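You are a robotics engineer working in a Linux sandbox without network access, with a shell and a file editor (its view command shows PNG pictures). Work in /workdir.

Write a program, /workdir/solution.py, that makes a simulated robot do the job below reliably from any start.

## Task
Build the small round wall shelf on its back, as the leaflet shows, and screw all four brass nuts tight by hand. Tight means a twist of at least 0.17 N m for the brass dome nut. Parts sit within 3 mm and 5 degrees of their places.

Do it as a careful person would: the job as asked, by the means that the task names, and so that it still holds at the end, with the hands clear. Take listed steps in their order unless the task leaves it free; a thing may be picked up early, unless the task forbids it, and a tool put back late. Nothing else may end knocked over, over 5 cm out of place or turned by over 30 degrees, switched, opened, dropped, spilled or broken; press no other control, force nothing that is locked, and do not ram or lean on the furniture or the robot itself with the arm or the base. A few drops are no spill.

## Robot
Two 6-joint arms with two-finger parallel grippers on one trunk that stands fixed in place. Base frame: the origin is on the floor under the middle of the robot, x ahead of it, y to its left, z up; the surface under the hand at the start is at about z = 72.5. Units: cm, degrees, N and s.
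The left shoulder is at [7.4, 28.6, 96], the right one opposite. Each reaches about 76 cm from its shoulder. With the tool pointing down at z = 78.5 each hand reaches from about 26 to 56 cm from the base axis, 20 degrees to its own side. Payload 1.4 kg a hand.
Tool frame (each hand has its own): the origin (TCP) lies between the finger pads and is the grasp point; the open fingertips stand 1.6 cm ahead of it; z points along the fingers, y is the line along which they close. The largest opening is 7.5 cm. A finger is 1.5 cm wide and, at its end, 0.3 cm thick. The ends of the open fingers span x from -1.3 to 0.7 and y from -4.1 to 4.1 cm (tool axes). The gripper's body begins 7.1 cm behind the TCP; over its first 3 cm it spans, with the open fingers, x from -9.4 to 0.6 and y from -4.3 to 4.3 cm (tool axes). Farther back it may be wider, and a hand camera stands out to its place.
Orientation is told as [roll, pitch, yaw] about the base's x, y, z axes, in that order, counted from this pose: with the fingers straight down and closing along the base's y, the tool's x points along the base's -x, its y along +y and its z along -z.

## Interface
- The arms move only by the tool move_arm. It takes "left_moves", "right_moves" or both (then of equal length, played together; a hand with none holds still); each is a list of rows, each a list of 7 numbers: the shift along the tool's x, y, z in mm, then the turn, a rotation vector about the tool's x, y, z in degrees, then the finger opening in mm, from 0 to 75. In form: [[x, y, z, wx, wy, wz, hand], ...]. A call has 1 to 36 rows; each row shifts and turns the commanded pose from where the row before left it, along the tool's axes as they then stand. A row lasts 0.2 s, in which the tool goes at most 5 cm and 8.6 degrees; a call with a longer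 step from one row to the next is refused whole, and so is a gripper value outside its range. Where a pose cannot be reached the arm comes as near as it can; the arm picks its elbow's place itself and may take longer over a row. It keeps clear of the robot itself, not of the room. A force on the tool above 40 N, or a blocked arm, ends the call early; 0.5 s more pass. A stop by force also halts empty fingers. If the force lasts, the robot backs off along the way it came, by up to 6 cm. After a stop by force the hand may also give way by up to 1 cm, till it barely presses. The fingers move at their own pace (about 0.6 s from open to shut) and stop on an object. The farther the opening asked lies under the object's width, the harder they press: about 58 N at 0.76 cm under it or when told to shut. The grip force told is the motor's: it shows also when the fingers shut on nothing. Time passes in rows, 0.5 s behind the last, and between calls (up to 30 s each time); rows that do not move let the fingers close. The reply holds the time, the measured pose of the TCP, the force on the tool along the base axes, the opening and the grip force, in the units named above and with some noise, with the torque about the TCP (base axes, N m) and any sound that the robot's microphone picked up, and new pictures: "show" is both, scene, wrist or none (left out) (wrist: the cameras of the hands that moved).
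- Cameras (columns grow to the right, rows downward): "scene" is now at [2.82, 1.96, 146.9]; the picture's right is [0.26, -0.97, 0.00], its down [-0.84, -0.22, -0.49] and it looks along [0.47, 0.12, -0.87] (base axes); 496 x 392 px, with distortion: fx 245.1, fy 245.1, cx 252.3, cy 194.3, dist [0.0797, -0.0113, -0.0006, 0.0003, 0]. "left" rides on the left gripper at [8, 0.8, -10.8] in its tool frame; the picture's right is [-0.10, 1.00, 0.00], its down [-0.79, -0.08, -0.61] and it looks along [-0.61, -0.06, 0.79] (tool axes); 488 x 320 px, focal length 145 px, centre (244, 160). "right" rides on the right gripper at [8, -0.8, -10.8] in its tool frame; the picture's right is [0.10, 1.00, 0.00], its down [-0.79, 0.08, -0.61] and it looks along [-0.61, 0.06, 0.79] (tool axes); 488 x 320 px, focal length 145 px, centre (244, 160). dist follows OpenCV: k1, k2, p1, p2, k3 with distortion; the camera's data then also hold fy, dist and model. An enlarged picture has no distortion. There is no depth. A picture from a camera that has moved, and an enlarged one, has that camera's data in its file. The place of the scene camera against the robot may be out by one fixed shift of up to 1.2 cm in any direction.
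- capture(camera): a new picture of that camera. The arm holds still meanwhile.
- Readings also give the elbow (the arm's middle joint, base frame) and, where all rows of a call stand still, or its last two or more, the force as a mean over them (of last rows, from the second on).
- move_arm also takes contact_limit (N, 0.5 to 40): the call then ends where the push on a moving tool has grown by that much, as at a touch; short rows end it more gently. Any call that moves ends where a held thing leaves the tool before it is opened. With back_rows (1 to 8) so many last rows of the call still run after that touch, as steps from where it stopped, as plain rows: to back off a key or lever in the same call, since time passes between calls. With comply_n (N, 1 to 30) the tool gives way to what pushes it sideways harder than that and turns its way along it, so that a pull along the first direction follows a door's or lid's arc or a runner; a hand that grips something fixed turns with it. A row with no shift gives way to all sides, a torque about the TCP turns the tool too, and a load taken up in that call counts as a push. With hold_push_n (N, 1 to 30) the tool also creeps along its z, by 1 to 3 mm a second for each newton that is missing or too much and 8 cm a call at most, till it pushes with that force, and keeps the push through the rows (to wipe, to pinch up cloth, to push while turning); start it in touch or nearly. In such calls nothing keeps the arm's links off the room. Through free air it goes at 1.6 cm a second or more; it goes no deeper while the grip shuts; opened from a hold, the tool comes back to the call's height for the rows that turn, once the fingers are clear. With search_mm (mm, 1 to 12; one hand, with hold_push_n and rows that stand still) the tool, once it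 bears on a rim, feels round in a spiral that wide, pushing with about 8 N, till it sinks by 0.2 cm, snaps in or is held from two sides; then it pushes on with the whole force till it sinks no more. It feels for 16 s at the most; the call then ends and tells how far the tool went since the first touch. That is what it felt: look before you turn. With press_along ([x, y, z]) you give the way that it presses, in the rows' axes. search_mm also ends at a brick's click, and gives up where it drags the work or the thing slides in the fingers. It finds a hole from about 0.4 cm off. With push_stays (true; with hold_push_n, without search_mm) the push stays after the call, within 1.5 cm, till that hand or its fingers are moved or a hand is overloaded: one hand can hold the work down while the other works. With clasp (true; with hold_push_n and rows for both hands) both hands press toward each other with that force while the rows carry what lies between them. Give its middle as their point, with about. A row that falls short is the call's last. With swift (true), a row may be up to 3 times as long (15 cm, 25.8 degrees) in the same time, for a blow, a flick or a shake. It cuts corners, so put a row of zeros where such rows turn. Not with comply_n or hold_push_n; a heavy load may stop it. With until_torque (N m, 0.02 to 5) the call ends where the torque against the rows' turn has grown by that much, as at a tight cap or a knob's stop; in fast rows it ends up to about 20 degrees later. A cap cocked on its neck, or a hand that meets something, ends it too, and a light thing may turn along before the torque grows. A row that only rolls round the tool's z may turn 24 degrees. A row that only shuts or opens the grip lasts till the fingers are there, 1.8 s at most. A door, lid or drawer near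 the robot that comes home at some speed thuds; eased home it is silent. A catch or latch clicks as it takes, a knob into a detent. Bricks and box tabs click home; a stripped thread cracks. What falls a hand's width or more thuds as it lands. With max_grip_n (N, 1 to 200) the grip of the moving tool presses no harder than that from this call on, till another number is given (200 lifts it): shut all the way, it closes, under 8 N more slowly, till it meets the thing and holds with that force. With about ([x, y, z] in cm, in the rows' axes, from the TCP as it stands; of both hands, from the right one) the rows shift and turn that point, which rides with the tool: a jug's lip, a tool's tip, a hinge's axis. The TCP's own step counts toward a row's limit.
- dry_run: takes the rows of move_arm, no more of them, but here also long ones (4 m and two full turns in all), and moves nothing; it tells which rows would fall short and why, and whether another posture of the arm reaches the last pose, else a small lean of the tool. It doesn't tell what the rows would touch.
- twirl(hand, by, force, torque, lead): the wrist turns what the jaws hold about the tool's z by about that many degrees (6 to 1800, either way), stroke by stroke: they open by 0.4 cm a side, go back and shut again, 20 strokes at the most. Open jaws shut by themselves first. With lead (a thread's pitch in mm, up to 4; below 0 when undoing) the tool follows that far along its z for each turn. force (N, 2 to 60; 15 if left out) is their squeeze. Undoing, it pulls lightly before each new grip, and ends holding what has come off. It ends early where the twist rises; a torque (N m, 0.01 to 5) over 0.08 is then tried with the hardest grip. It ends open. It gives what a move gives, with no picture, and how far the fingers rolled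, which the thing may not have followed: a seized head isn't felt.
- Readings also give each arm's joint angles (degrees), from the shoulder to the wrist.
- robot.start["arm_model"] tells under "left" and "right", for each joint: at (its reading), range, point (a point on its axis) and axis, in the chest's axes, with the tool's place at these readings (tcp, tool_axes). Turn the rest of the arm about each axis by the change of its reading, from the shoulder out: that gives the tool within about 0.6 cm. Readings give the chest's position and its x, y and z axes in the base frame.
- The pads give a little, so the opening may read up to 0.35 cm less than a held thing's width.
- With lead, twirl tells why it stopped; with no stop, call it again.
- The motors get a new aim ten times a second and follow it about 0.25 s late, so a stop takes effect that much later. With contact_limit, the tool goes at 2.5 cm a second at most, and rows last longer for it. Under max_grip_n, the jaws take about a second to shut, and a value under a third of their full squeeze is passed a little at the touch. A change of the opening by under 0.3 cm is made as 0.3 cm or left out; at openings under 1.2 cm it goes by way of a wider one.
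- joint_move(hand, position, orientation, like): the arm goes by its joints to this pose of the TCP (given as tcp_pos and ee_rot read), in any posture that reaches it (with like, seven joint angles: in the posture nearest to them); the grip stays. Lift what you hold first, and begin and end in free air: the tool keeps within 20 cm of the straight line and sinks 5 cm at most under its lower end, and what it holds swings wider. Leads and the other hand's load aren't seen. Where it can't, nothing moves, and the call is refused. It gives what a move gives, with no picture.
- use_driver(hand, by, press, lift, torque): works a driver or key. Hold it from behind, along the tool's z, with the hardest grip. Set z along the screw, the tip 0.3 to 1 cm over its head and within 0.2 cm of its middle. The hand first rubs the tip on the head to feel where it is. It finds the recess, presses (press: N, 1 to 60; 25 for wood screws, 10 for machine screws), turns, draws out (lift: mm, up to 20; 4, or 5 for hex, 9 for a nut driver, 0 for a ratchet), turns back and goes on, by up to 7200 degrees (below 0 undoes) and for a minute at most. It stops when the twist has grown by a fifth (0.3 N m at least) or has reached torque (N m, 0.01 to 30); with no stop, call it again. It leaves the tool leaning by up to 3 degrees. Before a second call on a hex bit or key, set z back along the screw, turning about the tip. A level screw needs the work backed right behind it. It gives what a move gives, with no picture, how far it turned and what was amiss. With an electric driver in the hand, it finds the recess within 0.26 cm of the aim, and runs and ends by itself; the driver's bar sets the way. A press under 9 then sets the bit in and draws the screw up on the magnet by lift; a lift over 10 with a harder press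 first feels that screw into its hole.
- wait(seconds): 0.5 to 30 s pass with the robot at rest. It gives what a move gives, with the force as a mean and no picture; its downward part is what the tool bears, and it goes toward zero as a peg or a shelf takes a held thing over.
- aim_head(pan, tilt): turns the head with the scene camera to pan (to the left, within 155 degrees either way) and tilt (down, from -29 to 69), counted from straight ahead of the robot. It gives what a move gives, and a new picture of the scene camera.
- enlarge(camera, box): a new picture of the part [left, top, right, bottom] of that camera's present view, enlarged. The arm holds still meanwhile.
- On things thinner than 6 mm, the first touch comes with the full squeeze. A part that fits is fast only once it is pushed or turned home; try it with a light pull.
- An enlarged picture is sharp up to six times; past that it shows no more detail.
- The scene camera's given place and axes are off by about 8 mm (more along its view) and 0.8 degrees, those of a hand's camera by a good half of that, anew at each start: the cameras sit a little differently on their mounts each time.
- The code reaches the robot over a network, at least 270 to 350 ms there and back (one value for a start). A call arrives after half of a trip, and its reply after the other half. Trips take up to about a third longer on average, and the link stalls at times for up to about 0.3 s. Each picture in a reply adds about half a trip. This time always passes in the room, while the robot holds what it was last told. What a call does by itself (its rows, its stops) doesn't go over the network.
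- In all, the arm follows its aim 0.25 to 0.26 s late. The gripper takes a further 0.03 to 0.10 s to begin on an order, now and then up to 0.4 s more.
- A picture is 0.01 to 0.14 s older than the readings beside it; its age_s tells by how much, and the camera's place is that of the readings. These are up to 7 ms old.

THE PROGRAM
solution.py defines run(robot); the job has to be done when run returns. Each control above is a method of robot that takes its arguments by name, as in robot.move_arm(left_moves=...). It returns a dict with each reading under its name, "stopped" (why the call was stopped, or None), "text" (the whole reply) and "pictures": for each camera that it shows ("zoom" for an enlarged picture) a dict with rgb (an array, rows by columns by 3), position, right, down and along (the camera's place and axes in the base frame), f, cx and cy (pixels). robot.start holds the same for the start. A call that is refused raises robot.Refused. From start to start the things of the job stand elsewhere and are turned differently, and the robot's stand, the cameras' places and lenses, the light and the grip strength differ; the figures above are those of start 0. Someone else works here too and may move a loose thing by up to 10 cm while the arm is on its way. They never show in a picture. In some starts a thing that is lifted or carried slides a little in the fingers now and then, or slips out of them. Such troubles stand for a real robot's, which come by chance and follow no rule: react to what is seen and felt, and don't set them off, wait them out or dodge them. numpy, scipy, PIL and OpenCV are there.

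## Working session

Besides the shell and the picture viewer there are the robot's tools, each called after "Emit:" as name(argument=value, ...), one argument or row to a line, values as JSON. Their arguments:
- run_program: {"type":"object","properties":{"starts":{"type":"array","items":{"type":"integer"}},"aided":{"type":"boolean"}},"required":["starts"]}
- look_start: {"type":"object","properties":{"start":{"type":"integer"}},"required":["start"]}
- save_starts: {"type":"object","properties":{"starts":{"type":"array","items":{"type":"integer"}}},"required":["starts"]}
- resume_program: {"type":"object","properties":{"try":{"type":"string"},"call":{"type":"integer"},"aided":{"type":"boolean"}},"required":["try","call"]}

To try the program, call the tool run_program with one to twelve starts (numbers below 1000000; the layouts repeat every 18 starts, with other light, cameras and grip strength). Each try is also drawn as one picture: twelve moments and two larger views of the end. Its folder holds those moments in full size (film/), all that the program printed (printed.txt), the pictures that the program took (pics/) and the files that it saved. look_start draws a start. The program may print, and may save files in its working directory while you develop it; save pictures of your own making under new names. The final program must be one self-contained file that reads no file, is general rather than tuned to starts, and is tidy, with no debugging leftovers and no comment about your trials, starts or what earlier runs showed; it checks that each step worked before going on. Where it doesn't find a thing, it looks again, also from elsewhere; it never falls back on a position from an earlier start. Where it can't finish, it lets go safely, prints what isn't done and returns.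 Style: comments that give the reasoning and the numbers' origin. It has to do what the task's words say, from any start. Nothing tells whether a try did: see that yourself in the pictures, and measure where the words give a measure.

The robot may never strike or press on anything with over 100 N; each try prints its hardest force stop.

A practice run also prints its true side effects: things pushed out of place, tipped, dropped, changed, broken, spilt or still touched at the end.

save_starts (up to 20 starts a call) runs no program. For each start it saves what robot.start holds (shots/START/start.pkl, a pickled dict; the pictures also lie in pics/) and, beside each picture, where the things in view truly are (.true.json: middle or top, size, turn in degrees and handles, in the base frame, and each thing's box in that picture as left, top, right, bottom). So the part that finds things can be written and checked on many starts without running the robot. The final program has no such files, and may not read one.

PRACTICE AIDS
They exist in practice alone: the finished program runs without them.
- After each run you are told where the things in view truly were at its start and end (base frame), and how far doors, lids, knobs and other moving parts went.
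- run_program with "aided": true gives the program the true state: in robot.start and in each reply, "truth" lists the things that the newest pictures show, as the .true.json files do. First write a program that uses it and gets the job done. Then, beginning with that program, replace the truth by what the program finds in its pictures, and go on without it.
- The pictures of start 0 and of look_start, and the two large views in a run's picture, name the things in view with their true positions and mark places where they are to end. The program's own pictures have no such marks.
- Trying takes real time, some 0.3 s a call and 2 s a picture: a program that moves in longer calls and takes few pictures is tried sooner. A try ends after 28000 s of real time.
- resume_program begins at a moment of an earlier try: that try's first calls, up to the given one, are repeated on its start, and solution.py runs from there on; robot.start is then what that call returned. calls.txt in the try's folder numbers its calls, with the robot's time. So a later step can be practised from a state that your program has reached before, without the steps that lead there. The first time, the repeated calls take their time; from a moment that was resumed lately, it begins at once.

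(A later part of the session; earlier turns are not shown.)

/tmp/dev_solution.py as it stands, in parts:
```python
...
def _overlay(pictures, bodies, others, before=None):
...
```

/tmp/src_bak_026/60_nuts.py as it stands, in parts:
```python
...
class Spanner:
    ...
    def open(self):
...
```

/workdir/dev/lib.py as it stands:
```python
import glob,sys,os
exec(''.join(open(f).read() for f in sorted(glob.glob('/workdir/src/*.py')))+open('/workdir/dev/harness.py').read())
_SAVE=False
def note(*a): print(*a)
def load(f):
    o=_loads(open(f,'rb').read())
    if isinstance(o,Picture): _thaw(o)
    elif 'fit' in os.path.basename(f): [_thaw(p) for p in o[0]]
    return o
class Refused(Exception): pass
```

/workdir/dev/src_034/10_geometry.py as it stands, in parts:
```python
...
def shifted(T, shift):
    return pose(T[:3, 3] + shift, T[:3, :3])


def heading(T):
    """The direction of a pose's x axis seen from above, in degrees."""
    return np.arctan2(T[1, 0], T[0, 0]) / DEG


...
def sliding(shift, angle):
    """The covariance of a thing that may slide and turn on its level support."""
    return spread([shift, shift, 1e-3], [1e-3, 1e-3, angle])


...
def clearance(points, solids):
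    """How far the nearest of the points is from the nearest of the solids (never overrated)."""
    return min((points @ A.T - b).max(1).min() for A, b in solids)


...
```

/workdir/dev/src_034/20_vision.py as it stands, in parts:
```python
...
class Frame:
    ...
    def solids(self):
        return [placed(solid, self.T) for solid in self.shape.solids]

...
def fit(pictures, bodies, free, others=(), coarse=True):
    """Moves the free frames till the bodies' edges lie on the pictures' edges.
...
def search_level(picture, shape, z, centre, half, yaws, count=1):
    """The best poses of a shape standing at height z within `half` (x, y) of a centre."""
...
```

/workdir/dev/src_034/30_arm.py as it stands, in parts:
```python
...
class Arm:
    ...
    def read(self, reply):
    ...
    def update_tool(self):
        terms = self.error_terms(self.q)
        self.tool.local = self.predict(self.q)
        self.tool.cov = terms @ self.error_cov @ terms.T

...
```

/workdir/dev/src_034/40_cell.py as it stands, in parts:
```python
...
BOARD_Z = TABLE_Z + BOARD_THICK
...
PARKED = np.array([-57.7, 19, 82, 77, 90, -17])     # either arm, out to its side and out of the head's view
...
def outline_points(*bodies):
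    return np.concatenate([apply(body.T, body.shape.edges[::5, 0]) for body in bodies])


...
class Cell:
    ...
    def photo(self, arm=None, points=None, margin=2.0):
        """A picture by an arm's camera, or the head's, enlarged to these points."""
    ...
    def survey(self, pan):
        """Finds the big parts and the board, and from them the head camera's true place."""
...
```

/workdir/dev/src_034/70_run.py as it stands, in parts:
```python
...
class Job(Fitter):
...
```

View /workdir/dev/m.png

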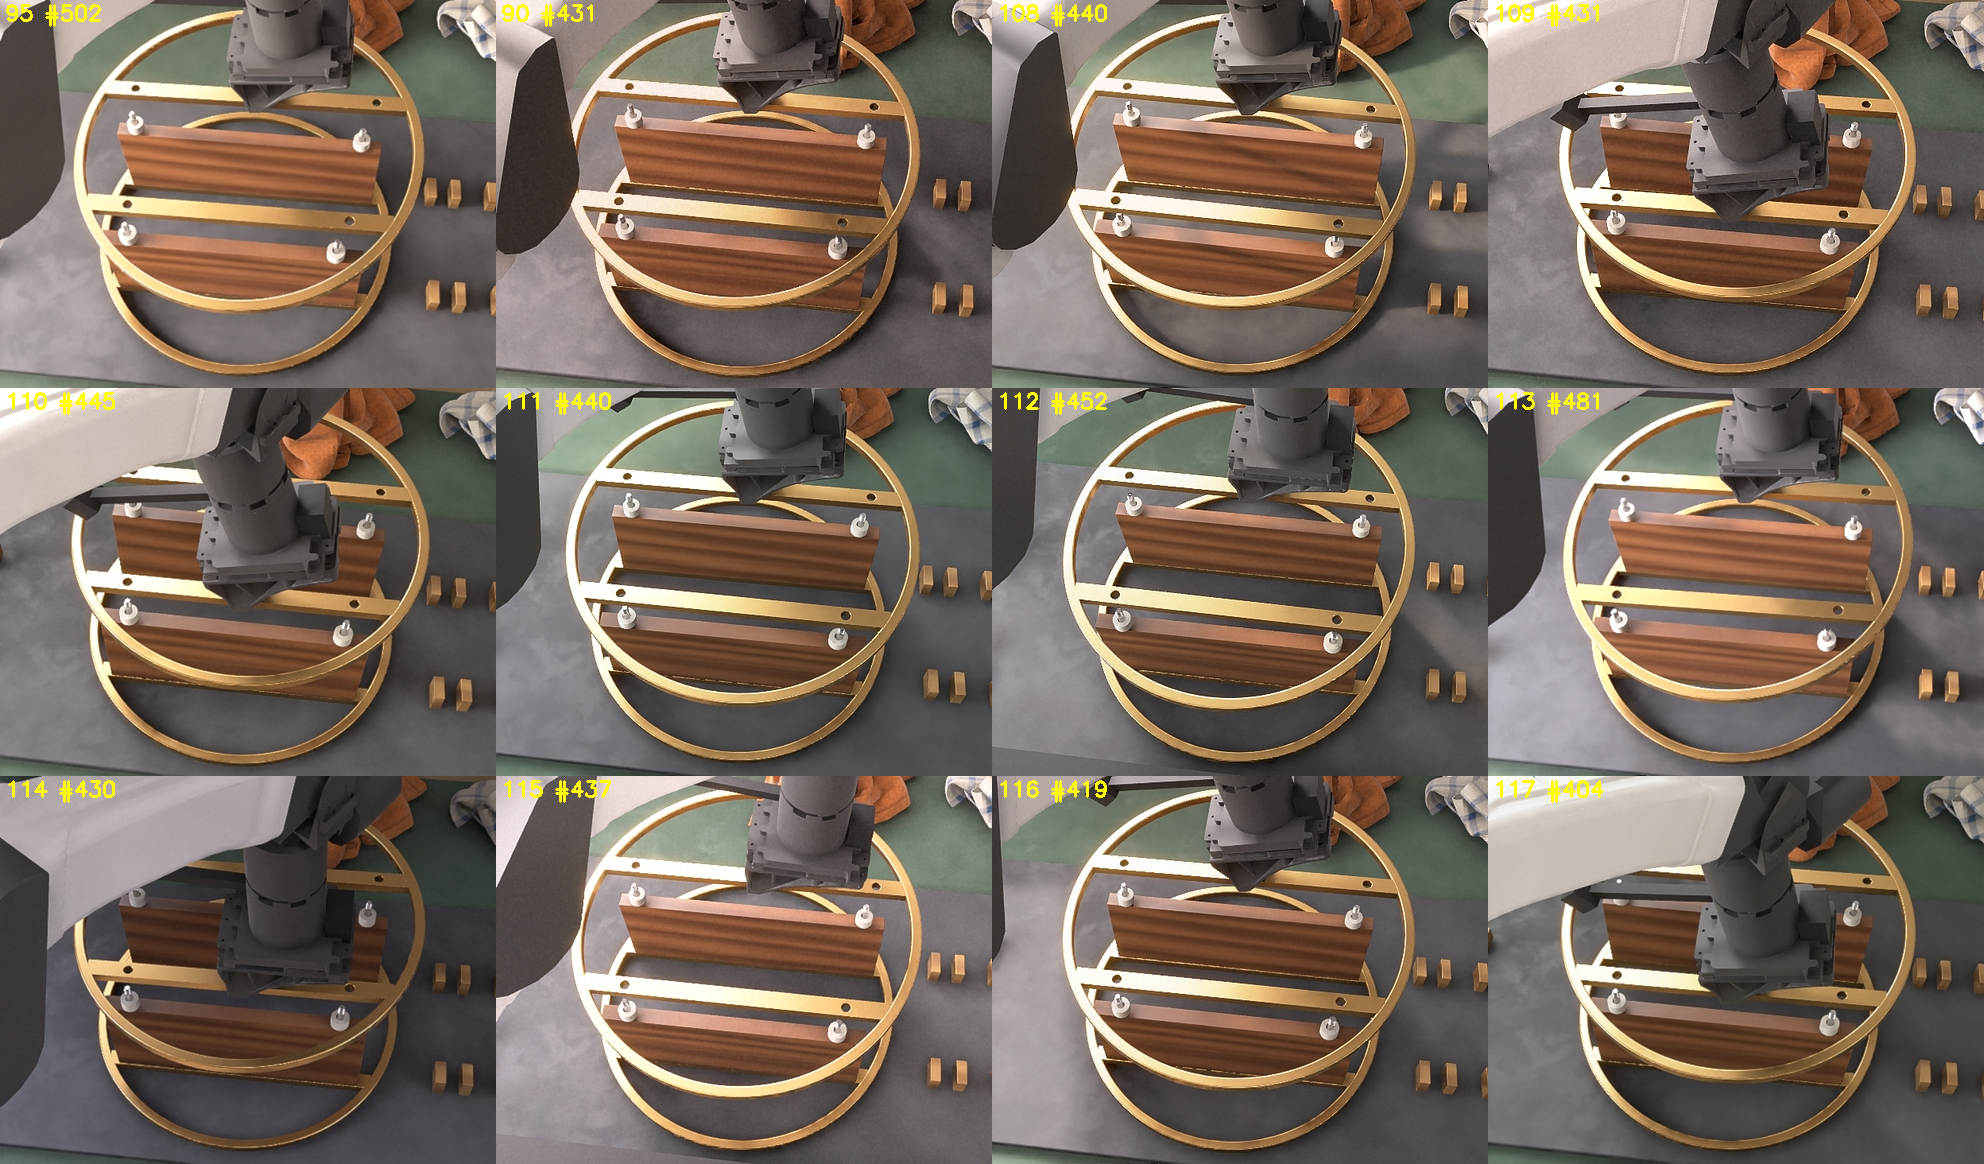

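Emit:
run_program(
  starts=[118,119,120,121,122,123,124,125,126,127,128,129],
)

```text
start 118: the program ran to its end; ended at 3200 s after 1446 calls; force stops 0; side effects: none; picture: runs/035_start118/film.png
truly, at the start (base frame, cm): front hoop middle [35.5, 43.0, 75.6], turned -90.0 degrees; long drilled plank middle [35.5, -18.5, 78.4], turned 180.0 degrees; short drilled plank middle [35.5, -12.0, 78.4], turned 180.0 degrees; white spacer middle [32.4, -25.7, 73.9], turned -167.0 degrees; white spacer middle [45.5, -25.8, 73.9], turned 34.0 degrees; white spacer middle [20.7, -32.0, 73.9], turned -67.0 degrees; white spacer middle [28.1, -23.9, 73.9], turned 74.0 degrees; brass dome nut middle [21.9, -27.4, 74.2], turned 58.0 degrees; brass dome nut middle [32.0, -30.5, 74.2], turned 90.0 degrees; brass dome nut middle [39.0, -30.5, 74.2], turned 90.0 degrees; brass dome nut middle [46.0, -30.5, 74.2], turned 90.0 degrees; back hoop middle [35.5, 9.0, 80.2], turned -90.0 degrees; hoop shelf job board middle [35.5, 13.0, 74.0], turned -90.0 degrees; checked duster middle [66.5, -22.7, 74.6], its own corners [[64.1, -24.3, 72.6], [69.2, -14.0, 72.6], [69.1, -18.6, 76.9], [57.9, -33.7, 72.6]], 21% lying open; orange t-shirt middle [66.8, 2.4, 75.7], its own corners (two of the hem, then the upper outer ends) [[58.9, 2.0, 72.6], [66.1, 2.8, 72.6], [71.7, -7.4, 72.6], [61.3, 10.1, 72.6]], the middle of its top edge [75.2, 0.2, 73.0], 21% lying open
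truly, at the end (base frame, cm): front hoop middle [35.5, 9.0, 85.7], turned -90.0 degrees; long drilled plank middle [40.5, 9.0, 79.3], turned -90.0 degrees; short drilled plank middle [28.4, 8.9, 79.3], turned -90.0 degrees; white spacer middle [28.5, -0.5, 84.8], turned -123.0 degrees; white spacer middle [40.5, -2.2, 84.8], turned 63.0 degrees; white spacer middle [40.5, 20.2, 84.8], turned 27.0 degrees; brass dome nut middle [28.5, 18.4, 87.0], turned 153.0 degrees; brass dome nut middle [40.5, 20.2, 87.0], turned 169.0 degrees; brass dome nut middle [28.5, -0.4, 87.0], turned -139.0 degrees; brass dome nut middle [40.5, -2.2, 87.0], turned -152.0 degrees
The shelf is built and its four nuts are tight.

start 119: the program ran to its end; ended at 2871 s after 1351 calls; force stops 0; side effects: none; picture: runs/035_start119/film.png
truly, at the start (base frame, cm): front hoop middle [35.5, 33.0, 75.6], turned -90.0 degrees; long drilled plank middle [35.5, -28.5, 78.4], turned -180.0 degrees; short drilled plank middle [35.5, -22.0, 78.4], turned -180.0 degrees; white spacer middle [20.2, -32.1, 73.9], turned 100.0 degrees; white spacer middle [41.0, -31.5, 73.9], turned 1.0 degrees; white spacer middle [36.4, -32.8, 73.9], turned -103.0 degrees; brass dome nut middle [27.5, -37.4, 74.2], turned -79.0 degrees; brass dome nut middle [32.0, -40.5, 74.2], turned 90.0 degrees; brass dome nut middle [38.1, -40.6, 74.2], turned -123.0 degrees; brass dome nut middle [42.8, -39.5, 74.2], turned -176.0 degrees; back hoop middle [35.5, -1.0, 80.2], turned -90.0 degrees; hoop shelf job board middle [35.5, 3.0, 74.0], turned -90.0 degrees; orange t-shirt middle [66.8, -7.5, 75.7], its own corners (two of the hem, then the upper outer ends) [[58.9, -8.0, 72.6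], [66.1, -7.1, 72.6], [71.7, -17.4, 72.6], [61.3, 0.1, 72.6]], the middle of its top edge [75.2, -9.8, 73.0], 21% lying open
truly, at the end (base frame, cm): front hoop middle [35.1, -1.0, 85.7], turned -90.0 degrees; long drilled plank middle [40.0, -0.9, 79.3], turned -89.0 degrees; short drilled plank middle [28.1, -1.0, 79.3], turned -89.0 degrees; white spacer middle [40.0, 10.3, 84.8], turned 147.0 degrees; white spacer middle [28.2, -10.4, 84.8], turned -56.0 degrees; white spacer middle [40.2, -12.1, 84.8], turned 46.0 degrees; brass dome nut middle [28.0, 8.4, 87.0], turned 30.0 degrees; brass dome nut middle [40.0, 10.3, 87.0], turned -152.0 degrees; brass dome nut middle [40.2, -12.1, 87.0], turned -7.0 degrees; brass dome nut middle [28.2, -10.4, 87.0], turned -95.0 degrees; dragonfly plaque middle [47.5, 80.0, 76.9], turned -94.0 degrees
The shelf is built and its four nuts are tight.

start 120: the program ran to its end; ended at 3200 s after 1661 calls; force stops 0; side effects: none; picture: runs/035_start120/film.png
truly, at the start (base frame, cm): front hoop middle [50.5, 43.0, 75.6], turned -90.0 degrees; long drilled plank middle [50.5, -18.5, 78.4], turned 180.0 degrees; short drilled plank middle [50.5, -12.0, 78.4], turned 180.0 degrees; white spacer middle [36.6, -30.2, 73.9], turned 13.0 degrees; brass dome nut middle [40.6, -28.6, 74.2], turned 63.0 degrees; brass dome nut middle [47.0, -30.5, 74.2], turned 90.0 degrees; brass dome nut middle [51.1, -30.5, 74.2], turned -162.0 degrees; brass dome nut middle [61.0, -30.5, 74.2], turned 90.0 degrees; back hoop middle [50.5, 9.0, 80.2], turned -90.0 degrees; hoop shelf job board middle [50.5, 13.0, 74.0], turned -90.0 degrees
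truly, at the end (base frame, cm): front hoop middle [50.7, 8.9, 85.7], turned -90.0 degrees; long drilled plank middle [55.7, 8.8, 79.3], turned -90.0 degrees; short drilled plank middle [43.7, 8.9, 79.3], turned -90.0 degrees; white spacer middle [43.8, -0.5, 84.8], turned 57.0 degrees; white spacer middle [43.7, 18.2, 84.8], turned 5.0 degrees; white spacer middle [55.8, -2.4, 84.8], turned -163.0 degrees; brass dome nut middle [43.8, -0.6, 87.0], turned 164.0 degrees; brass dome nut middle [55.8, -2.3, 87.0], turned 144.0 degrees; brass dome nut middle [55.7, 20.1, 87.0], turned -32.0 degrees; brass dome nut middle [43.7, 18.2, 87.0], turned -130.0 degrees
the short plank: a part slipped out of the fingers
The shelf is built and its four nuts are tight.

start 121: the program ran to its end; ended at 2782 s after 1330 calls; force stops 0; side effects: none; picture: runs/035_start121/film.png
truly, at the start (base frame, cm): front hoop middle [40.5, 43.0, 75.6], turned -90.0 degrees; long drilled plank middle [40.5, -18.5, 78.4], turned -180.0 degrees; short drilled plank middle [40.5, -12.0, 78.4], turned -180.0 degrees; white spacer middle [24.1, -23.5, 73.9], turned 147.0 degrees; white spacer middle [35.7, -24.5, 73.9], turned -127.0 degrees; brass dome nut middle [27.0, -32.0, 74.2], turned 123.0 degrees; brass dome nut middle [34.6, -31.1, 74.2], turned -13.0 degrees; brass dome nut middle [44.0, -30.5, 74.2], turned 90.0 degrees; brass dome nut middle [51.0, -30.5, 74.2], turned 90.0 degrees; back hoop middle [40.5, 9.0, 80.2], turned -90.0 degrees; hoop shelf job board middle [40.5, 13.0, 74.0], turned -90.0 degrees
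truly, at the end (base frame, cm): front hoop middle [40.2, 9.1, 85.7], turned -89.0 degrees; long drilled plank middle [45.2, 9.2, 79.3], turned -89.0 degrees; short drilled plank middle [33.3, 9.0, 79.3], turned -88.0 degrees; white spacer middle [44.9, 20.4, 84.8], turned -153.0 degrees; white spacer middle [45.5, -2.0, 84.8], turned -129.0 degrees; white spacer middle [33.4, -0.4, 84.8], turned -91.0 degrees; brass dome nut middle [45.0, 20.4, 87.0], turned -113.0 degrees; brass dome nut middle [33.0, 18.4, 87.0], turned 154.0 degrees; brass dome nut middle [33.5, -0.4, 87.0], turned -165.0 degrees; brass dome nut middle [45.5, -2.0, 87.0], turned -176.0 degrees
The shelf is built and its four nuts are tight.

start 122: the program ran to its end; ended at 3156 s after 1499 calls; force stops 0; side effects: none; picture: runs/035_start122/film.png
truly, at the start (base frame, cm): front hoop middle [45.5, 33.0, 75.6], turned -90.0 degrees; long drilled plank middle [45.5, -28.5, 78.4], turned 180.0 degrees; short drilled plank middle [45.5, -22.0, 78.4], turned 180.0 degrees; white spacer middle [44.6, -32.7, 73.9], turned -61.0 degrees; brass dome nut middle [34.0, -41.0, 74.2], turned 133.0 degrees; brass dome nut middle [42.0, -40.5, 74.2], turned 90.0 degrees; brass dome nut middle [49.0, -40.5, 74.2], turned 90.0 degrees; back hoop middle [45.5, -1.0, 80.2], turned -90.0 degrees; hoop shelf job board middle [45.5, 3.0, 74.0], turned -90.0 degrees
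truly, at the end (base frame, cm): front hoop middle [45.4, -1.1, 85.7], turned -89.0 degrees; long drilled plank middle [50.5, -0.9, 79.3], turned -89.0 degrees; short drilled plank middle [38.3, -1.2, 79.3], turned -89.0 degrees; white spacer middle [38.5, -10.5, 84.8], turned -26.0 degrees; white spacer middle [50.6, -12.1, 84.8], turned 0.0 degrees; brass dome nut middle [50.2, 10.2, 87.0], turned -58.0 degrees; brass dome nut middle [38.2, 8.2, 87.0], turned -153.0 degrees; brass dome nut middle [38.5, -10.6, 87.0], turned -144.0 degrees; brass dome nut middle [50.6, -12.2, 87.0], turned 169.0 degrees
The shelf is built and its four nuts are tight.

start 123: the program ran to its end; ended at 2989 s after 1363 calls; force stops 0; side effects: none; picture: runs/035_start123/film.png
truly, at the start (base frame, cm): front hoop middle [35.5, 38.0, 75.6], turned -90.0 degrees; long drilled plank middle [35.5, -23.5, 78.4], turned 180.0 degrees; short drilled plank middle [35.5, -17.0, 78.4], turned 180.0 degrees; white spacer middle [26.3, -33.4, 73.9], turned -149.0 degrees; white spacer middle [35.5, -29.8, 73.9], turned 173.0 degrees; white spacer middle [23.3, -29.6, 73.9], turned 13.0 degrees; white spacer middle [42.4, -27.9, 73.9], turned -54.0 degrees; brass dome nut middle [21.0, -37.0, 74.2], turned -70.0 degrees; brass dome nut middle [32.0, -35.5, 74.2], turned 90.0 degrees; brass dome nut middle [39.0, -35.5, 74.2], turned 90.0 degrees; brass dome nut middle [43.8, -34.9, 74.2], turned -70.0 degrees; back hoop middle [35.5, 4.0, 80.2], turned -90.0 degrees; hoop shelf job board middle [35.5, 8.0, 74.0], turned -90.0 degrees; checked duster middle [66.5, -27.7, 74.6], its own corners [[64.1, -29.3, 72.6], [69.2, -19.0, 72.6], [69.1, -23.6, 76.9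], [57.9, -38.7, 72.6]], 21% lying open
truly, at the end (base frame, cm): front hoop middle [35.3, 4.0, 85.7], turned -90.0 degrees; long drilled plank middle [40.4, 4.2, 79.3], turned -90.0 degrees; short drilled plank middle [28.3, 3.9, 79.3], turned -89.0 degrees; white spacer middle [40.4, -7.1, 84.8], turned -154.0 degrees; white spacer middle [28.4, -5.4, 84.8], turned -16.0 degrees; brass dome nut middle [28.2, 13.4, 87.0], turned 3.0 degrees; brass dome nut middle [40.2, 15.3, 87.0], turned -173.0 degrees; brass dome nut middle [28.4, -5.4, 87.0], turned -134.0 degrees; brass dome nut middle [40.4, -7.1, 87.0], turned 45.0 degrees; dragonfly plaque middle [47.5, 85.0, 76.9], turned -94.0 degrees
The shelf is built and its four nuts are tight.

start 124: the program ran to its end; ended at 2872 s after 1325 calls; force stops 0; side effects: none; picture: runs/035_start124/film.png
truly, at the start (base frame, cm): front hoop middle [35.5, 48.0, 75.6], turned -90.0 degrees; long drilled plank middle [35.5, -13.5, 78.4], turned -180.0 degrees; short drilled plank middle [35.5, -7.0, 78.4], turned -180.0 degrees; white spacer middle [35.9, -19.2, 73.9], turned 83.0 degrees; white spacer middle [22.3, -16.6, 73.9], turned -66.0 degrees; white spacer middle [43.8, -20.2, 73.9], turned -87.0 degrees; brass dome nut middle [17.7, -20.3, 73.9], turned -25.0 degrees; brass dome nut middle [32.0, -25.5, 74.2], turned 90.0 degrees; brass dome nut middle [39.0, -25.5, 74.2], turned 90.0 degrees; brass dome nut middle [45.6, -24.2, 74.2], turned 126.0 degrees; back hoop middle [35.5, 14.0, 80.2], turned -90.0 degrees; hoop shelf job board middle [35.5, 18.0, 74.0], turned -90.0 degrees; orange t-shirt middle [66.8, 7.4, 75.7], its own corners (two of the hem, then the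 upper outer ends) [[58.9, 7.0, 72.6], [66.1, 7.8, 72.6], [71.7, -2.4, 72.6], [61.3, 15.1, 72.6]], the middle of its top edge [75.2, 5.2, 73.0], 21% lying open
truly, at the end (base frame, cm): front hoop middle [35.1, 14.2, 85.7], turned -90.0 degrees; long drilled plank middle [40.1, 14.1, 79.3], turned -90.0 degrees; short drilled plank middle [28.1, 14.3, 79.3], turned -91.0 degrees; white spacer middle [28.1, 4.9, 84.8], turned 122.0 degrees; white spacer middle [28.2, 23.6, 84.8], turned -63.0 degrees; white spacer middle [40.0, 3.0, 84.8], turned -59.0 degrees; brass dome nut middle [28.2, 23.6, 87.0], turned -23.0 degrees; brass dome nut middle [40.2, 25.4, 87.0], turned -135.0 degrees; brass dome nut middle [40.1, 3.0, 87.0], turned -173.0 degrees; brass dome nut middle [28.1, 4.8, 87.0], turned -113.0 degrees
The shelf is built and its four nuts are tight.

start 125: the program ran to its end; ended at 3915 s after 1957 calls; force stops 0; side effects: none; picture: runs/035_start125/film.png
truly, at the start (base frame, cm): front hoop middle [45.5, 43.0, 75.6], turned -90.0 degrees; long drilled plank middle [45.5, -18.5, 78.4], turned 180.0 degrees; short drilled plank middle [45.5, -12.0, 78.4], turned 180.0 degrees; white spacer middle [52.1, -24.3, 73.9], turned 90.0 degrees; white spacer middle [30.6, -25.8, 73.9], turned -121.0 degrees; brass dome nut middle [31.4, -30.4, 74.2], turned 49.0 degrees; brass dome nut middle [39.0, -23.5, 74.2], turned 62.0 degrees; brass dome nut middle [49.0, -30.5, 74.2], turned 90.0 degrees; brass dome nut middle [56.0, -30.5, 74.2], turned 90.0 degrees; back hoop middle [45.5, 9.0, 80.2], turned -90.0 degrees; hoop shelf job board middle [45.5, 13.0, 74.0], turned -90.0 degrees
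truly, at the end (base frame, cm): front hoop middle [45.5, 8.9, 85.7], turned -91.0 degrees; long drilled plank middle [50.4, 8.8, 79.3], turned -90.0 degrees; short drilled plank middle [38.6, 9.1, 79.3], turned -91.0 degrees; white spacer middle [50.3, -2.3, 84.8], turned 112.0 degrees; white spacer middle [38.4, -0.4, 84.8], turned -83.0 degrees; brass dome nut middle [50.6, 20.1, 87.0], turned -154.0 degrees; brass dome nut middle [38.6, 18.4, 87.0], turned -164.0 degrees; brass dome nut middle [38.4, -0.4, 87.0], turned -151.0 degrees; brass dome nut middle [50.4, -2.3, 87.0], turned 164.0 degrees
the far right spacer: the part or the back hoop is not where it was
the far right spacer: the part or the back hoop is not where it was
the near right spacer: the part or the back hoop is not where it was
the near right spacer: the part or the back hoop is not where it was
the near right spacer: the part or the back hoop is not where it was
the near right spacer: the part or the back hoop is not where it was
The shelf is built and its four nuts are tight.

start 126: the program ran to its end; ended at 3045 s after 1467 calls; force stops 0; side effects: none; picture: runs/035_start126/film.png
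truly, at the start (base frame, cm): front hoop middle [45.5, 43.0, 75.6], turned -90.0 degrees; long drilled plank middle [45.5, -18.5, 78.4], turned 180.0 degrees; short drilled plank middle [45.5, -12.0, 78.4], turned 180.0 degrees; white spacer middle [32.6, -21.6, 73.9], turned 126.0 degrees; white spacer middle [55.9, -26.4, 73.9], turned 21.0 degrees; white spacer middle [61.1, -24.9, 73.9], turned -155.0 degrees; white spacer middle [46.6, -22.1, 73.9], turned 16.0 degrees; brass dome nut middle [37.8, -23.6, 74.2], turned 25.0 degrees; brass dome nut middle [42.0, -30.5, 74.2], turned 90.0 degrees; brass dome nut middle [49.0, -30.5, 74.2], turned 90.0 degrees; brass dome nut middle [56.0, -30.5, 74.2], turned 90.0 degrees; back hoop middle [45.5, 9.0, 80.2], turned -90.0 degrees; hoop shelf job board middle [45.5, 13.0, 74.0], turned -90.0 degrees; checked duster middle [76.5, -22.7, 74.6], its own corners [[74.1, -24.3, 72.6], [79.2, -14.0, 72.6], [79.1, -18.6, 76.9], [67.9, -33.7, 72.6]], 21% lying open
truly, at the end (base frame, cm): front hoop middle [45.3, 9.1, 85.7], turned -89.0 degrees; long drilled plank middle [50.2, 9.3, 79.3], turned -89.0 degrees; short drilled plank middle [38.3, 9.0, 79.3], turned -89.0 degrees; white spacer middle [38.1, 18.4, 84.8], turned -170.0 degrees; white spacer middle [50.5, -1.9, 84.8], turned 72.0 degrees; white spacer middle [38.5, -0.4, 84.8], turned 54.0 degrees; brass dome nut middle [38.5, -0.5, 87.0], turned 134.0 degrees; brass dome nut middle [50.0, 20.4, 87.0], turned -125.0 degrees; brass dome nut middle [38.1, 18.3, 87.0], turned -131.0 degrees; brass dome nut middle [50.5, -2.0, 87.0], turned 167.0 degrees
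The shelf is built and its four nuts are tight.

start 127: the program ran to its end; ended at 3136 s after 1581 calls; force stops 0; side effects: none; picture: runs/035_start127/film.png
truly, at the start (base frame, cm): front hoop middle [50.5, 38.0, 75.6], turned -90.0 degrees; long drilled plank middle [50.5, -23.5, 78.4], turned 180.0 degrees; short drilled plank middle [50.5, -17.0, 78.4], turned 180.0 degrees; white spacer middle [34.3, -35.4, 73.9], turned 166.0 degrees; white spacer middle [59.3, -29.6, 73.9], turned -21.0 degrees; white spacer middle [39.9, -27.5, 73.9], turned -7.0 degrees; white spacer middle [43.2, -29.9, 73.9], turned -178.0 degrees; brass dome nut middle [41.4, -33.5, 74.2], turned -86.0 degrees; brass dome nut middle [49.7, -35.2, 74.2], turned -176.0 degrees; brass dome nut middle [54.0, -35.5, 74.2], turned 90.0 degrees; brass dome nut middle [60.7, -33.7, 74.2], turned 61.0 degrees; back hoop middle [50.5, 4.0, 80.2], turned -90.0 degrees; hoop shelf job board middle [50.5, 8.0, 74.0], turned -90.0 degrees
truly, at the end (base frame, cm): front hoop middle [51.7, 4.5, 85.7], turned -83.0 degrees; long drilled plank middle [56.6, 5.2, 79.3], turned -83.0 degrees; short drilled plank middle [44.6, 3.7, 79.3], turned -84.0 degrees; white spacer middle [45.7, -5.6, 84.8], turned -146.0 degrees; white spacer middle [55.4, 16.2, 84.8], turned 46.0 degrees; white spacer middle [57.9, -6.0, 84.8], turned 17.0 degrees; white spacer middle [43.7, 13.0, 84.8], turned -124.0 degrees; brass dome nut middle [55.4, 16.2, 87.0], turned 28.0 degrees; brass dome nut middle [57.9, -6.0, 87.0], turned -93.0 degrees; brass dome nut middle [45.8, -5.6, 87.0], turned -167.0 degrees; brass dome nut middle [43.6, 13.1, 87.0], turned -152.0 degrees
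the far right nut: a part slipped out of the fingers
the far right nut: the hand does not come up from the nut
The shelf is built and its four nuts are tight.

start 128: the program ran to its end; ended at 385 s after 240 calls; force stops 0; side effects: none; picture: runs/035_start128/film.png
truly, at the start (base frame, cm): front hoop middle [50.5, 38.0, 75.6], turned -90.0 degrees; long drilled plank middle [50.5, -23.5, 78.4], turned 180.0 degrees; short drilled plank middle [50.5, -17.0, 78.4], turned 180.0 degrees; white spacer middle [31.9, -25.1, 73.2], turned -87.0 degrees; white spacer middle [39.5, -26.5, 73.9], turned 134.0 degrees; brass dome nut middle [40.0, -35.5, 74.2], turned 90.0 degrees; brass dome nut middle [47.0, -35.5, 74.2], turned 90.0 degrees; brass dome nut middle [54.0, -35.5, 74.2], turned 90.0 degrees; brass dome nut middle [58.7, -34.7, 74.2], turned -133.0 degrees; back hoop middle [50.5, 4.0, 80.2], turned -90.0 degrees; hoop shelf job board middle [50.5, 8.0, 74.0], turned -90.0 degrees
truly, at the end (base frame, cm): front hoop middle [50.5, 38.0, 75.6], turned -90.0 degrees; long drilled plank middle [50.7, -23.5, 78.4], turned -180.0 degrees; short drilled plank middle [55.7, 2.3, 79.3], turned -91.0 degrees; white spacer middle [42.3, -30.8, 73.9], turned 126.0 degrees; white spacer middle [31.9, -25.1, 73.2], turned -87.0 degrees; white spacer middle [39.5, -26.5, 73.9], turned 134.0 degrees; white spacer middle [65.3, -26.2, 73.9], turned 89.0 degrees; brass dome nut middle [40.0, -35.5, 74.2], turned 90.0 degrees; brass dome nut middle [47.0, -35.5, 74.2], turned 90.0 degrees; brass dome nut middle [54.0, -35.5, 74.2], turned 90.0 degrees; brass dome nut middle [58.7, -34.7, 74.2], turned -133.0 degrees
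the long plank: a part slipped out of the fingers
the long plank: the part or the back hoop is not where it was
the long plank: no grip on it is in reach
the long plank: no grip on it is in reach
the long plank: no grip on it is in reach
the long plank: no grip on it is in reach
Not done: the long plank, the short plank, the far right spacer, the near right spacer, the far left spacer, the near left spacer, the front hoop, the far right nut, the near right nut, the far left nut, the near left nut, the last check of the nuts

start 129: the program ran to its end; ended at 2823 s after 1323 calls; force stops 0; side effects: none; picture: runs/035_start129/film.png
truly, at the start (base frame, cm): front hoop middle [40.5, 38.0, 75.6], turned -90.0 degrees; long drilled plank middle [40.5, -23.5, 78.4], turned 180.0 degrees; short drilled plank middle [40.5, -17.0, 78.4], turned 180.0 degrees; white spacer middle [26.1, -36.5, 73.9], turned 71.0 degrees; white spacer middle [22.6, -31.2, 73.2], turned 93.0 degrees; white spacer middle [34.7, -28.8, 73.9], turned 112.0 degrees; brass dome nut middle [30.0, -35.5, 74.2], turned 90.0 degrees; brass dome nut middle [36.3, -33.5, 74.2], turned 148.0 degrees; brass dome nut middle [44.0, -35.5, 74.2], turned 90.0 degrees; brass dome nut middle [51.0, -35.5, 74.2], turned 90.0 degrees; back hoop middle [40.5, 4.0, 80.2], turned -90.0 degrees; hoop shelf job board middle [40.5, 8.0, 74.0], turned -90.0 degrees
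truly, at the end (base frame, cm): front hoop middle [39.8, 3.8, 85.7], turned -87.0 degrees; long drilled plank middle [44.8, 4.0, 79.3], turned -88.0 degrees; short drilled plank middle [32.8, 3.4, 79.3], turned -87.0 degrees; white spacer middle [45.3, -7.1, 84.8], turned 12.0 degrees; white spacer middle [44.4, 15.2, 84.8], turned -100.0 degrees; white spacer middle [32.5, 13.0, 84.8], turned 82.0 degrees; white spacer middle [33.3, -5.9, 84.8], turned 155.0 degrees; brass dome nut middle [32.4, 12.9, 87.0], turned -75.0 degrees; brass dome nut middle [33.3, -5.9, 87.0], turned -84.0 degrees; brass dome nut middle [44.3, 15.3, 87.0], turned -57.0 degrees; brass dome nut middle [45.4, -7.1, 87.0], turned -145.0 degrees
The shelf is built and its four nuts are tight.
```

```bash
cd /workdir; cat runs/035_start128/printed.txt; awk '{printf "%s:%s(%s) ", $1,substr($4,1,5),$2}' runs/035_start128/calls.txt; echo; ls runs/035_start128/pics | grep png | sort -n | tr '\n' ' '
```

```text
the long plank: a part slipped out of the fingers
the long plank: the part or the back hoop is not where it was
the long plank: no grip on it is in reach
the long plank: no grip on it is in reach
the long plank: no grip on it is in reach
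the long plank: no grip on it is in reach
Not done: the long plank, the short plank, the far right spacer, the near right spacer, the far left spacer, the near left spacer, the front hoop, the far right nut, the near right nut, the far left nut, the near left nut, the last check of the nuts
1:move_(5.0) 2:joint(6.0) 3:move_(7.9) 4:enlar(8.2) 5:move_(10.5) 6:enlar(10.9) 7:move_(14.3) 8:joint(15.4) 9:move_(17.2) 10:enlar(17.6) 11:move_(19.6) 12:enlar(19.9) 13:aim_h(21.7) 14:enlar(22.3) 15:enlar(23.0) 16:enlar(24.3) 17:enlar(25.7) 18:move_(31.4) 19:enlar(31.7) 20:move_(35.2) 21:enlar(35.6) 22:move_(40.9) 23:move_(46.0) 24:enlar(46.3) 25:move_(49.8) 26:enlar(50.2) 27:move_(56.2) 28:enlar(56.6) 29:enlar(57.1) 30:move_(62.8) 31:enlar(63.1) 32:enlar(63.7) 33:move_(66.5) 34:enlar(66.8) 35:enlar(67.4) 36:move_(69.3) 37:move_(70.8) 38:move_(73.1) 39:enlar(73.4) 40:enlar(74.0) 41:move_(77.0) 42:move_(78.5) 43:move_(84.5) 44:joint(85.5) 45:enlar(85.9) 46:enlar(86.5) 47:enlar(87.2) 48:enlar(87.8) 49:enlar(88.5) 50:enlar(89.4) 51:enlar(90.0) 52:enlar(90.5) 53:move_(97.8) 54:enlar(98.2) 55:enlar(98.7) 56:move_(104.3) 57:enlar(104.8) 58:enlar(105.3) 59:move_(107.8) 60:move_(110.1) 61:enlar(110.5) 62:enlar(111.1) 63:move_(113.0) 64:move_(114.5) 65:move_(116.0) 66:move_(118.3) 67:enlar(118.7) 68:enlar(119.3) 69:move_(123.6) 70:enlar(124.0) 71:enlar(124.6) 72:move_(133.3) 73:enlar(133.7) 74:enlar(134.2) 75:move_(138.0) 76:move_(140.3) 77:move_(142.3) 78:move_(144.0) 79:move_(145.4) 80:move_(146.9) 81:move_(148.5) 82:move_(150.0) 83:move_(151.4) 84:enlar(151.8) 85:enlar(152.3) 86:move_(155.7) 87:move_(157.2) 88:move_(158.7) 89:move_(160.2) 90:enlar(160.5) 91:enlar(161.1) 92:move_(163.8) 93:enlar(164.2) 94:enlar(164.7) 95:move_(168.4) 96:enlar(168.8) 97:enlar(169.3) 98:move_(173.0) 99:enlar(173.3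) 100:enlar(173.9) 101:move_(177.1) 102:enlar(177.5) 103:enlar(178.1) 104:move_(180.8) 105:move_(182.3) 106:enlar(182.7) 107:enlar(183.2) 108:move_(187.1) 109:enlar(187.5) 110:enlar(188.0) 111:move_(191.7) 112:enlar(192.1) 113:enlar(192.6) 114:move_(195.9) 115:enlar(196.3) 116:enlar(196.9) 117:move_(199.7) 118:move_(201.2) 119:move_(203.3) 120:move_(204.9) 121:move_(206.4) 122:move_(207.8) 123:enlar(208.2) 124:enlar(208.7) 125:move_(212.6) 126:enlar(213.0) 127:enlar(213.6) 128:move_(217.2) 129:enlar(217.6) 130:enlar(218.2) 131:move_(221.4) 132:enlar(221.8) 133:enlar(222.3) 134:move_(225.2) 135:move_(227.3) 136:move_(228.8) 137:move_(230.2) 138:move_(232.3) 139:move_(233.9) 140:move_(235.3) 141:enlar(235.7) 142:enlar(236.3) 143:move_(238.9) 144:move_(240.4) 145:enlar(240.8) 146:enlar(241.3) 147:move_(245.0) 148:enlar(245.3) 149:enlar(245.8) 150:move_(249.5) 151:enlar(249.9) 152:enlar(250.4) 153:move_(253.7) 154:enlar(254.1) 155:enlar(254.7) 156:move_(257.4) 157:enlar(257.9) 158:enlar(258.4) 159:move_(262.1) 160:enlar(262.4) 161:enlar(263.0) 162:move_(266.7) 163:enlar(267.1) 164:enlar(267.6) 165:move_(270.9) 166:enlar(271.3) 167:enlar(271.8) 168:move_(274.6) 169:move_(276.7) 170:move_(278.8) 171:move_(280.3) 172:enlar(280.7) 173:enlar(281.2) 174:move_(285.0) 175:enlar(285.4) 176:enlar(285.9) 177:move_(289.6) 178:enlar(290.0) 179:enlar(290.5) 180:move_(293.8) 181:enlar(294.2) 182:enlar(294.8) 183:move_(297.7) 184:move_(299.2) 185:move_(300.9) 186:move_(302.4) 187:move_(303.9) 188:move_(305.4) 189:move_(306.9) 190:enlar(307.2) 191:enlar(307.8) 192:move_(310.7) 193:move_(312.2) 194:move_(313.7) 195:enlar(314.1) 196:enlar(314.6) 197:move_(318.4) 198:enlar(318.8) 199:enlar(319.3) 200:move_(323.1) 201:enlar(323.4) 202:enlar(324.0) 203:enlar(325.7) 204:enlar(326.2) 205:move_(329.1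) 206:move_(330.8) 207:move_(339.0) 208:move_(340.2) 209:enlar(340.6) 210:enlar(341.4) 211:enlar(342.1) 212:enlar(342.7) 213:enlar(343.3) 214:enlar(347.0) 215:enlar(347.6) 216:enlar(351.6) 217:enlar(354.1) 218:enlar(354.7) 219:enlar(355.4) 220:enlar(356.0) 221:enlar(356.6) 222:enlar(357.2) 223:enlar(357.8) 224:enlar(361.6) 225:enlar(364.0) 226:enlar(364.6) 227:enlar(365.3) 228:enlar(365.9) 229:enlar(366.5) 230:enlar(370.1) 231:enlar(370.7) 232:enlar(374.7) 233:enlar(377.2) 234:enlar(377.9) 235:enlar(378.6) 236:enlar(379.1) 237:enlar(379.8) 238:enlar(380.4) 239:enlar(381.0) 240:enlar(384.9) 
000_left.png 000_right.png 000_scene.png 005_zoom.png 007_zoom.png 012_zoom.png 015_zoom.png 016_scene.png 017_zoom.png 018_zoom.png 019_zoom.png 020_zoom.png 023_zoom.png 025_zoom.png 030_zoom.png 032_zoom.png 035_zoom.png 036_zoom.png 039_zoom.png 040_zoom.png 042_zoom.png 043_zoom.png 048_zoom.png 049_zoom.png 056_zoom.png 057_zoom.png 058_zoom.png 059_zoom.png 060_zoom.png 061_zoom.png 062_zoom.png 064_zoom.png 067_zoom.png 068_zoom.png 071_zoom.png 072_zoom.png 076_zoom.png 077_zoom.png 083_zoom.png 084_zoom.png 087_zoom.png 088_zoom.png 091_zoom.png 092_zoom.png 104_zoom.png 105_zoom.png 111_zoom.png 112_zoom.png 114_zoom.png 115_zoom.png 118_zoom.png 119_zoom.png 121_zoom.png 122_zoom.png 124_zoom.png 126_zoom.png 129_zoom.png 130_zoom.png 133_zoom.png 134_zoom.png 136_zoom.png 137_zoom.png 139_zoom.png 140_zoom.png 148_zoom.png 149_zoom.png 152_zoom.png 153_zoom.png 155_zoom.png 156_zoom.png 158_zoom.png 159_zoom.png 168_zoom.png 169_zoom.png 173_zoom.png 174_zoom.png 176_zoom.png 177_zoom.png 179_zoom.png 180_zoom.png 183_zoom.png 184_zoom.png 186_zoom.png 187_zoom.png 189_zoom.png 190_zoom.png 192_zoom.png 194_zoom.png 196_zoom.png 197_zoom.png 202_zoom.png 203_zoom.png 206_zoom.png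 207_zoom.png 209_zoom.png 210_zoom.png 212_zoom.png 213_zoom.png 222_zoom.png 223_zoom.png 228_zoom.png 229_zoom.png 231_zoom.png 232_zoom.png 234_zoom.png 235_zoom.png 236_zoom.png 237_zoom.png 243_zoom.png 244_zoom.png 245_zoom.png 246_zoom.png 247_zoom.png 248_zoom.png 249_zoom.png 250_zoom.png 252_zoom.png 253_zoom.png 254_zoom.png 255_zoom.png 256_zoom.png 257_zoom.png 258_zoom.png 259_zoom.png 260_zoom.png 261_zoom.png 262_zoom.png 263_zoom.png 264_zoom.png 265_zoom.png 266_zoom.png 268_zoom.png 269_zoom.png 270_zoom.png 271_zoom.png 272_zoom.png 273_zoom.png 274_zoom.png 275_zoom.png 276_zoom.png 
```

View /workdir/runs/035_start128/film.png

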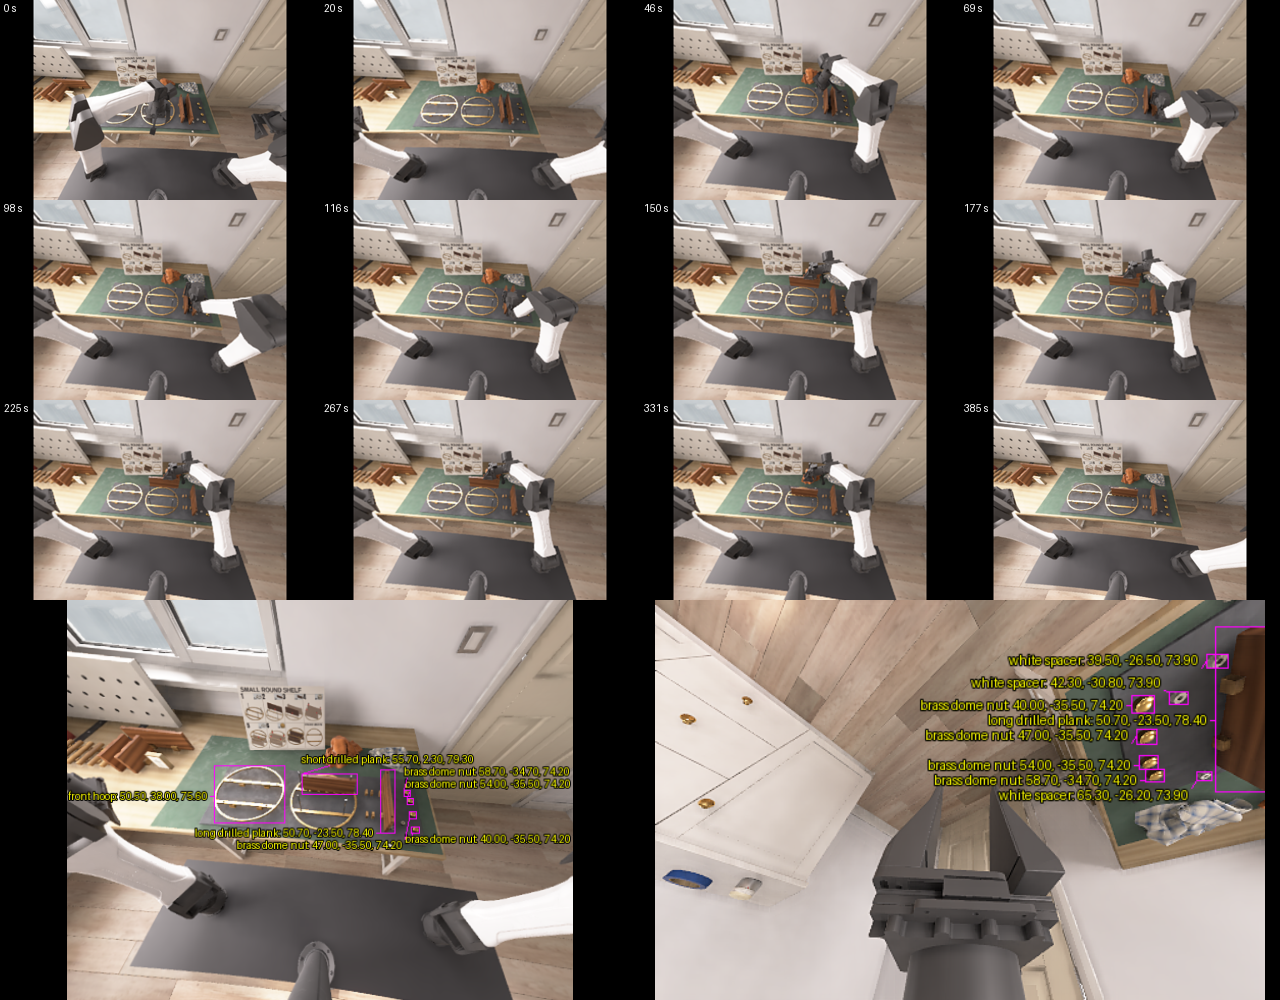

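```bash
cd /workdir; cat > dev/replay.py <<'E'
exec(open('/workdir/dev/lib.py').read())
import json,pickle
def pic(run,n,kind='zoom'):
    d=json.load(open(f'/workdir/runs/{run}/pics/{n:03d}_{kind}.json'))
    d['rgb']=cv2.imread(f'/workdir/runs/{run}/pics/{n:03d}_{kind}.png')[...,::-1].copy(); return d
class Fake:
    Refused=Refused
    def __init__(s,run,seq):
        s.start=pickle.load(open(sorted(glob.glob('/workdir/shots/*/start.pkl'))[0],'rb')); s.run=run; s.seq=list(seq)
    def aim_head(s,**k): return {'pictures':{'scene':pic(s.run,s.seq.pop(0),'scene')}}
    def enlarge(s,**k): return {'pictures':{'zoom':pic(s.run,s.seq.pop(0))}}
def surveyed(run):
    n=[int(os.path.basename(f).split('_')[0]) for f in sorted(glob.glob(f'/workdir/runs/{run}/pics/*_scene.png'))][1]
    r=Fake(run,range(n,n+5)); job=Job(r)
    for a in job.arms: a.q=PARKED.copy(); a.update_tool()
    job.survey(6); return job,r
E
cat > /tmp/t128.py <<'E'
exec(open('/workdir/dev/replay.py').read())
job,r=surveyed('035_start128')
print([p.T[:3,3] for p in job.planks])
r.seq=[60]; picture=job.photo()
long_,short=job.planks
T0=long_.T; ims=[]
others=[b for b in job.things if b is not long_]
for T in [shifted(T0,4*Z),*search_level(picture,long_.shape,BOARD_Z,T0[:2,3],(12,12),heading(T0)+np.arange(-48,48,4),3)]:
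    long_.local,long_.cov=T,sliding(.4,2)
    res=fit([picture],[long_],[long_],others)
    print(T[:3,3],long_.T[:3,3],'%.0f'%heading(long_.T),res[long_], 'clear',clearance(outline_points(long_),short.solids()))
    ims.append(_overlay([picture],[long_],others))
cv2.imwrite('dev/m.png',np.hstack(ims[:2]))
E
python3 /tmp/t128.py
```

```text
Traceback (most recent call last):
  File "/tmp/t128.py", line 2, in <module>
    job,r=surveyed('035_start128')
          ~~~~~~~~^^^^^^^^^^^^^^^^
  File "<string>", line 16, in surveyed
  File "<string>", line 1219, in survey
  File "<string>", line 2505, in _photo2
AttributeError: 'NoneType' object has no attribute 'calls'
```

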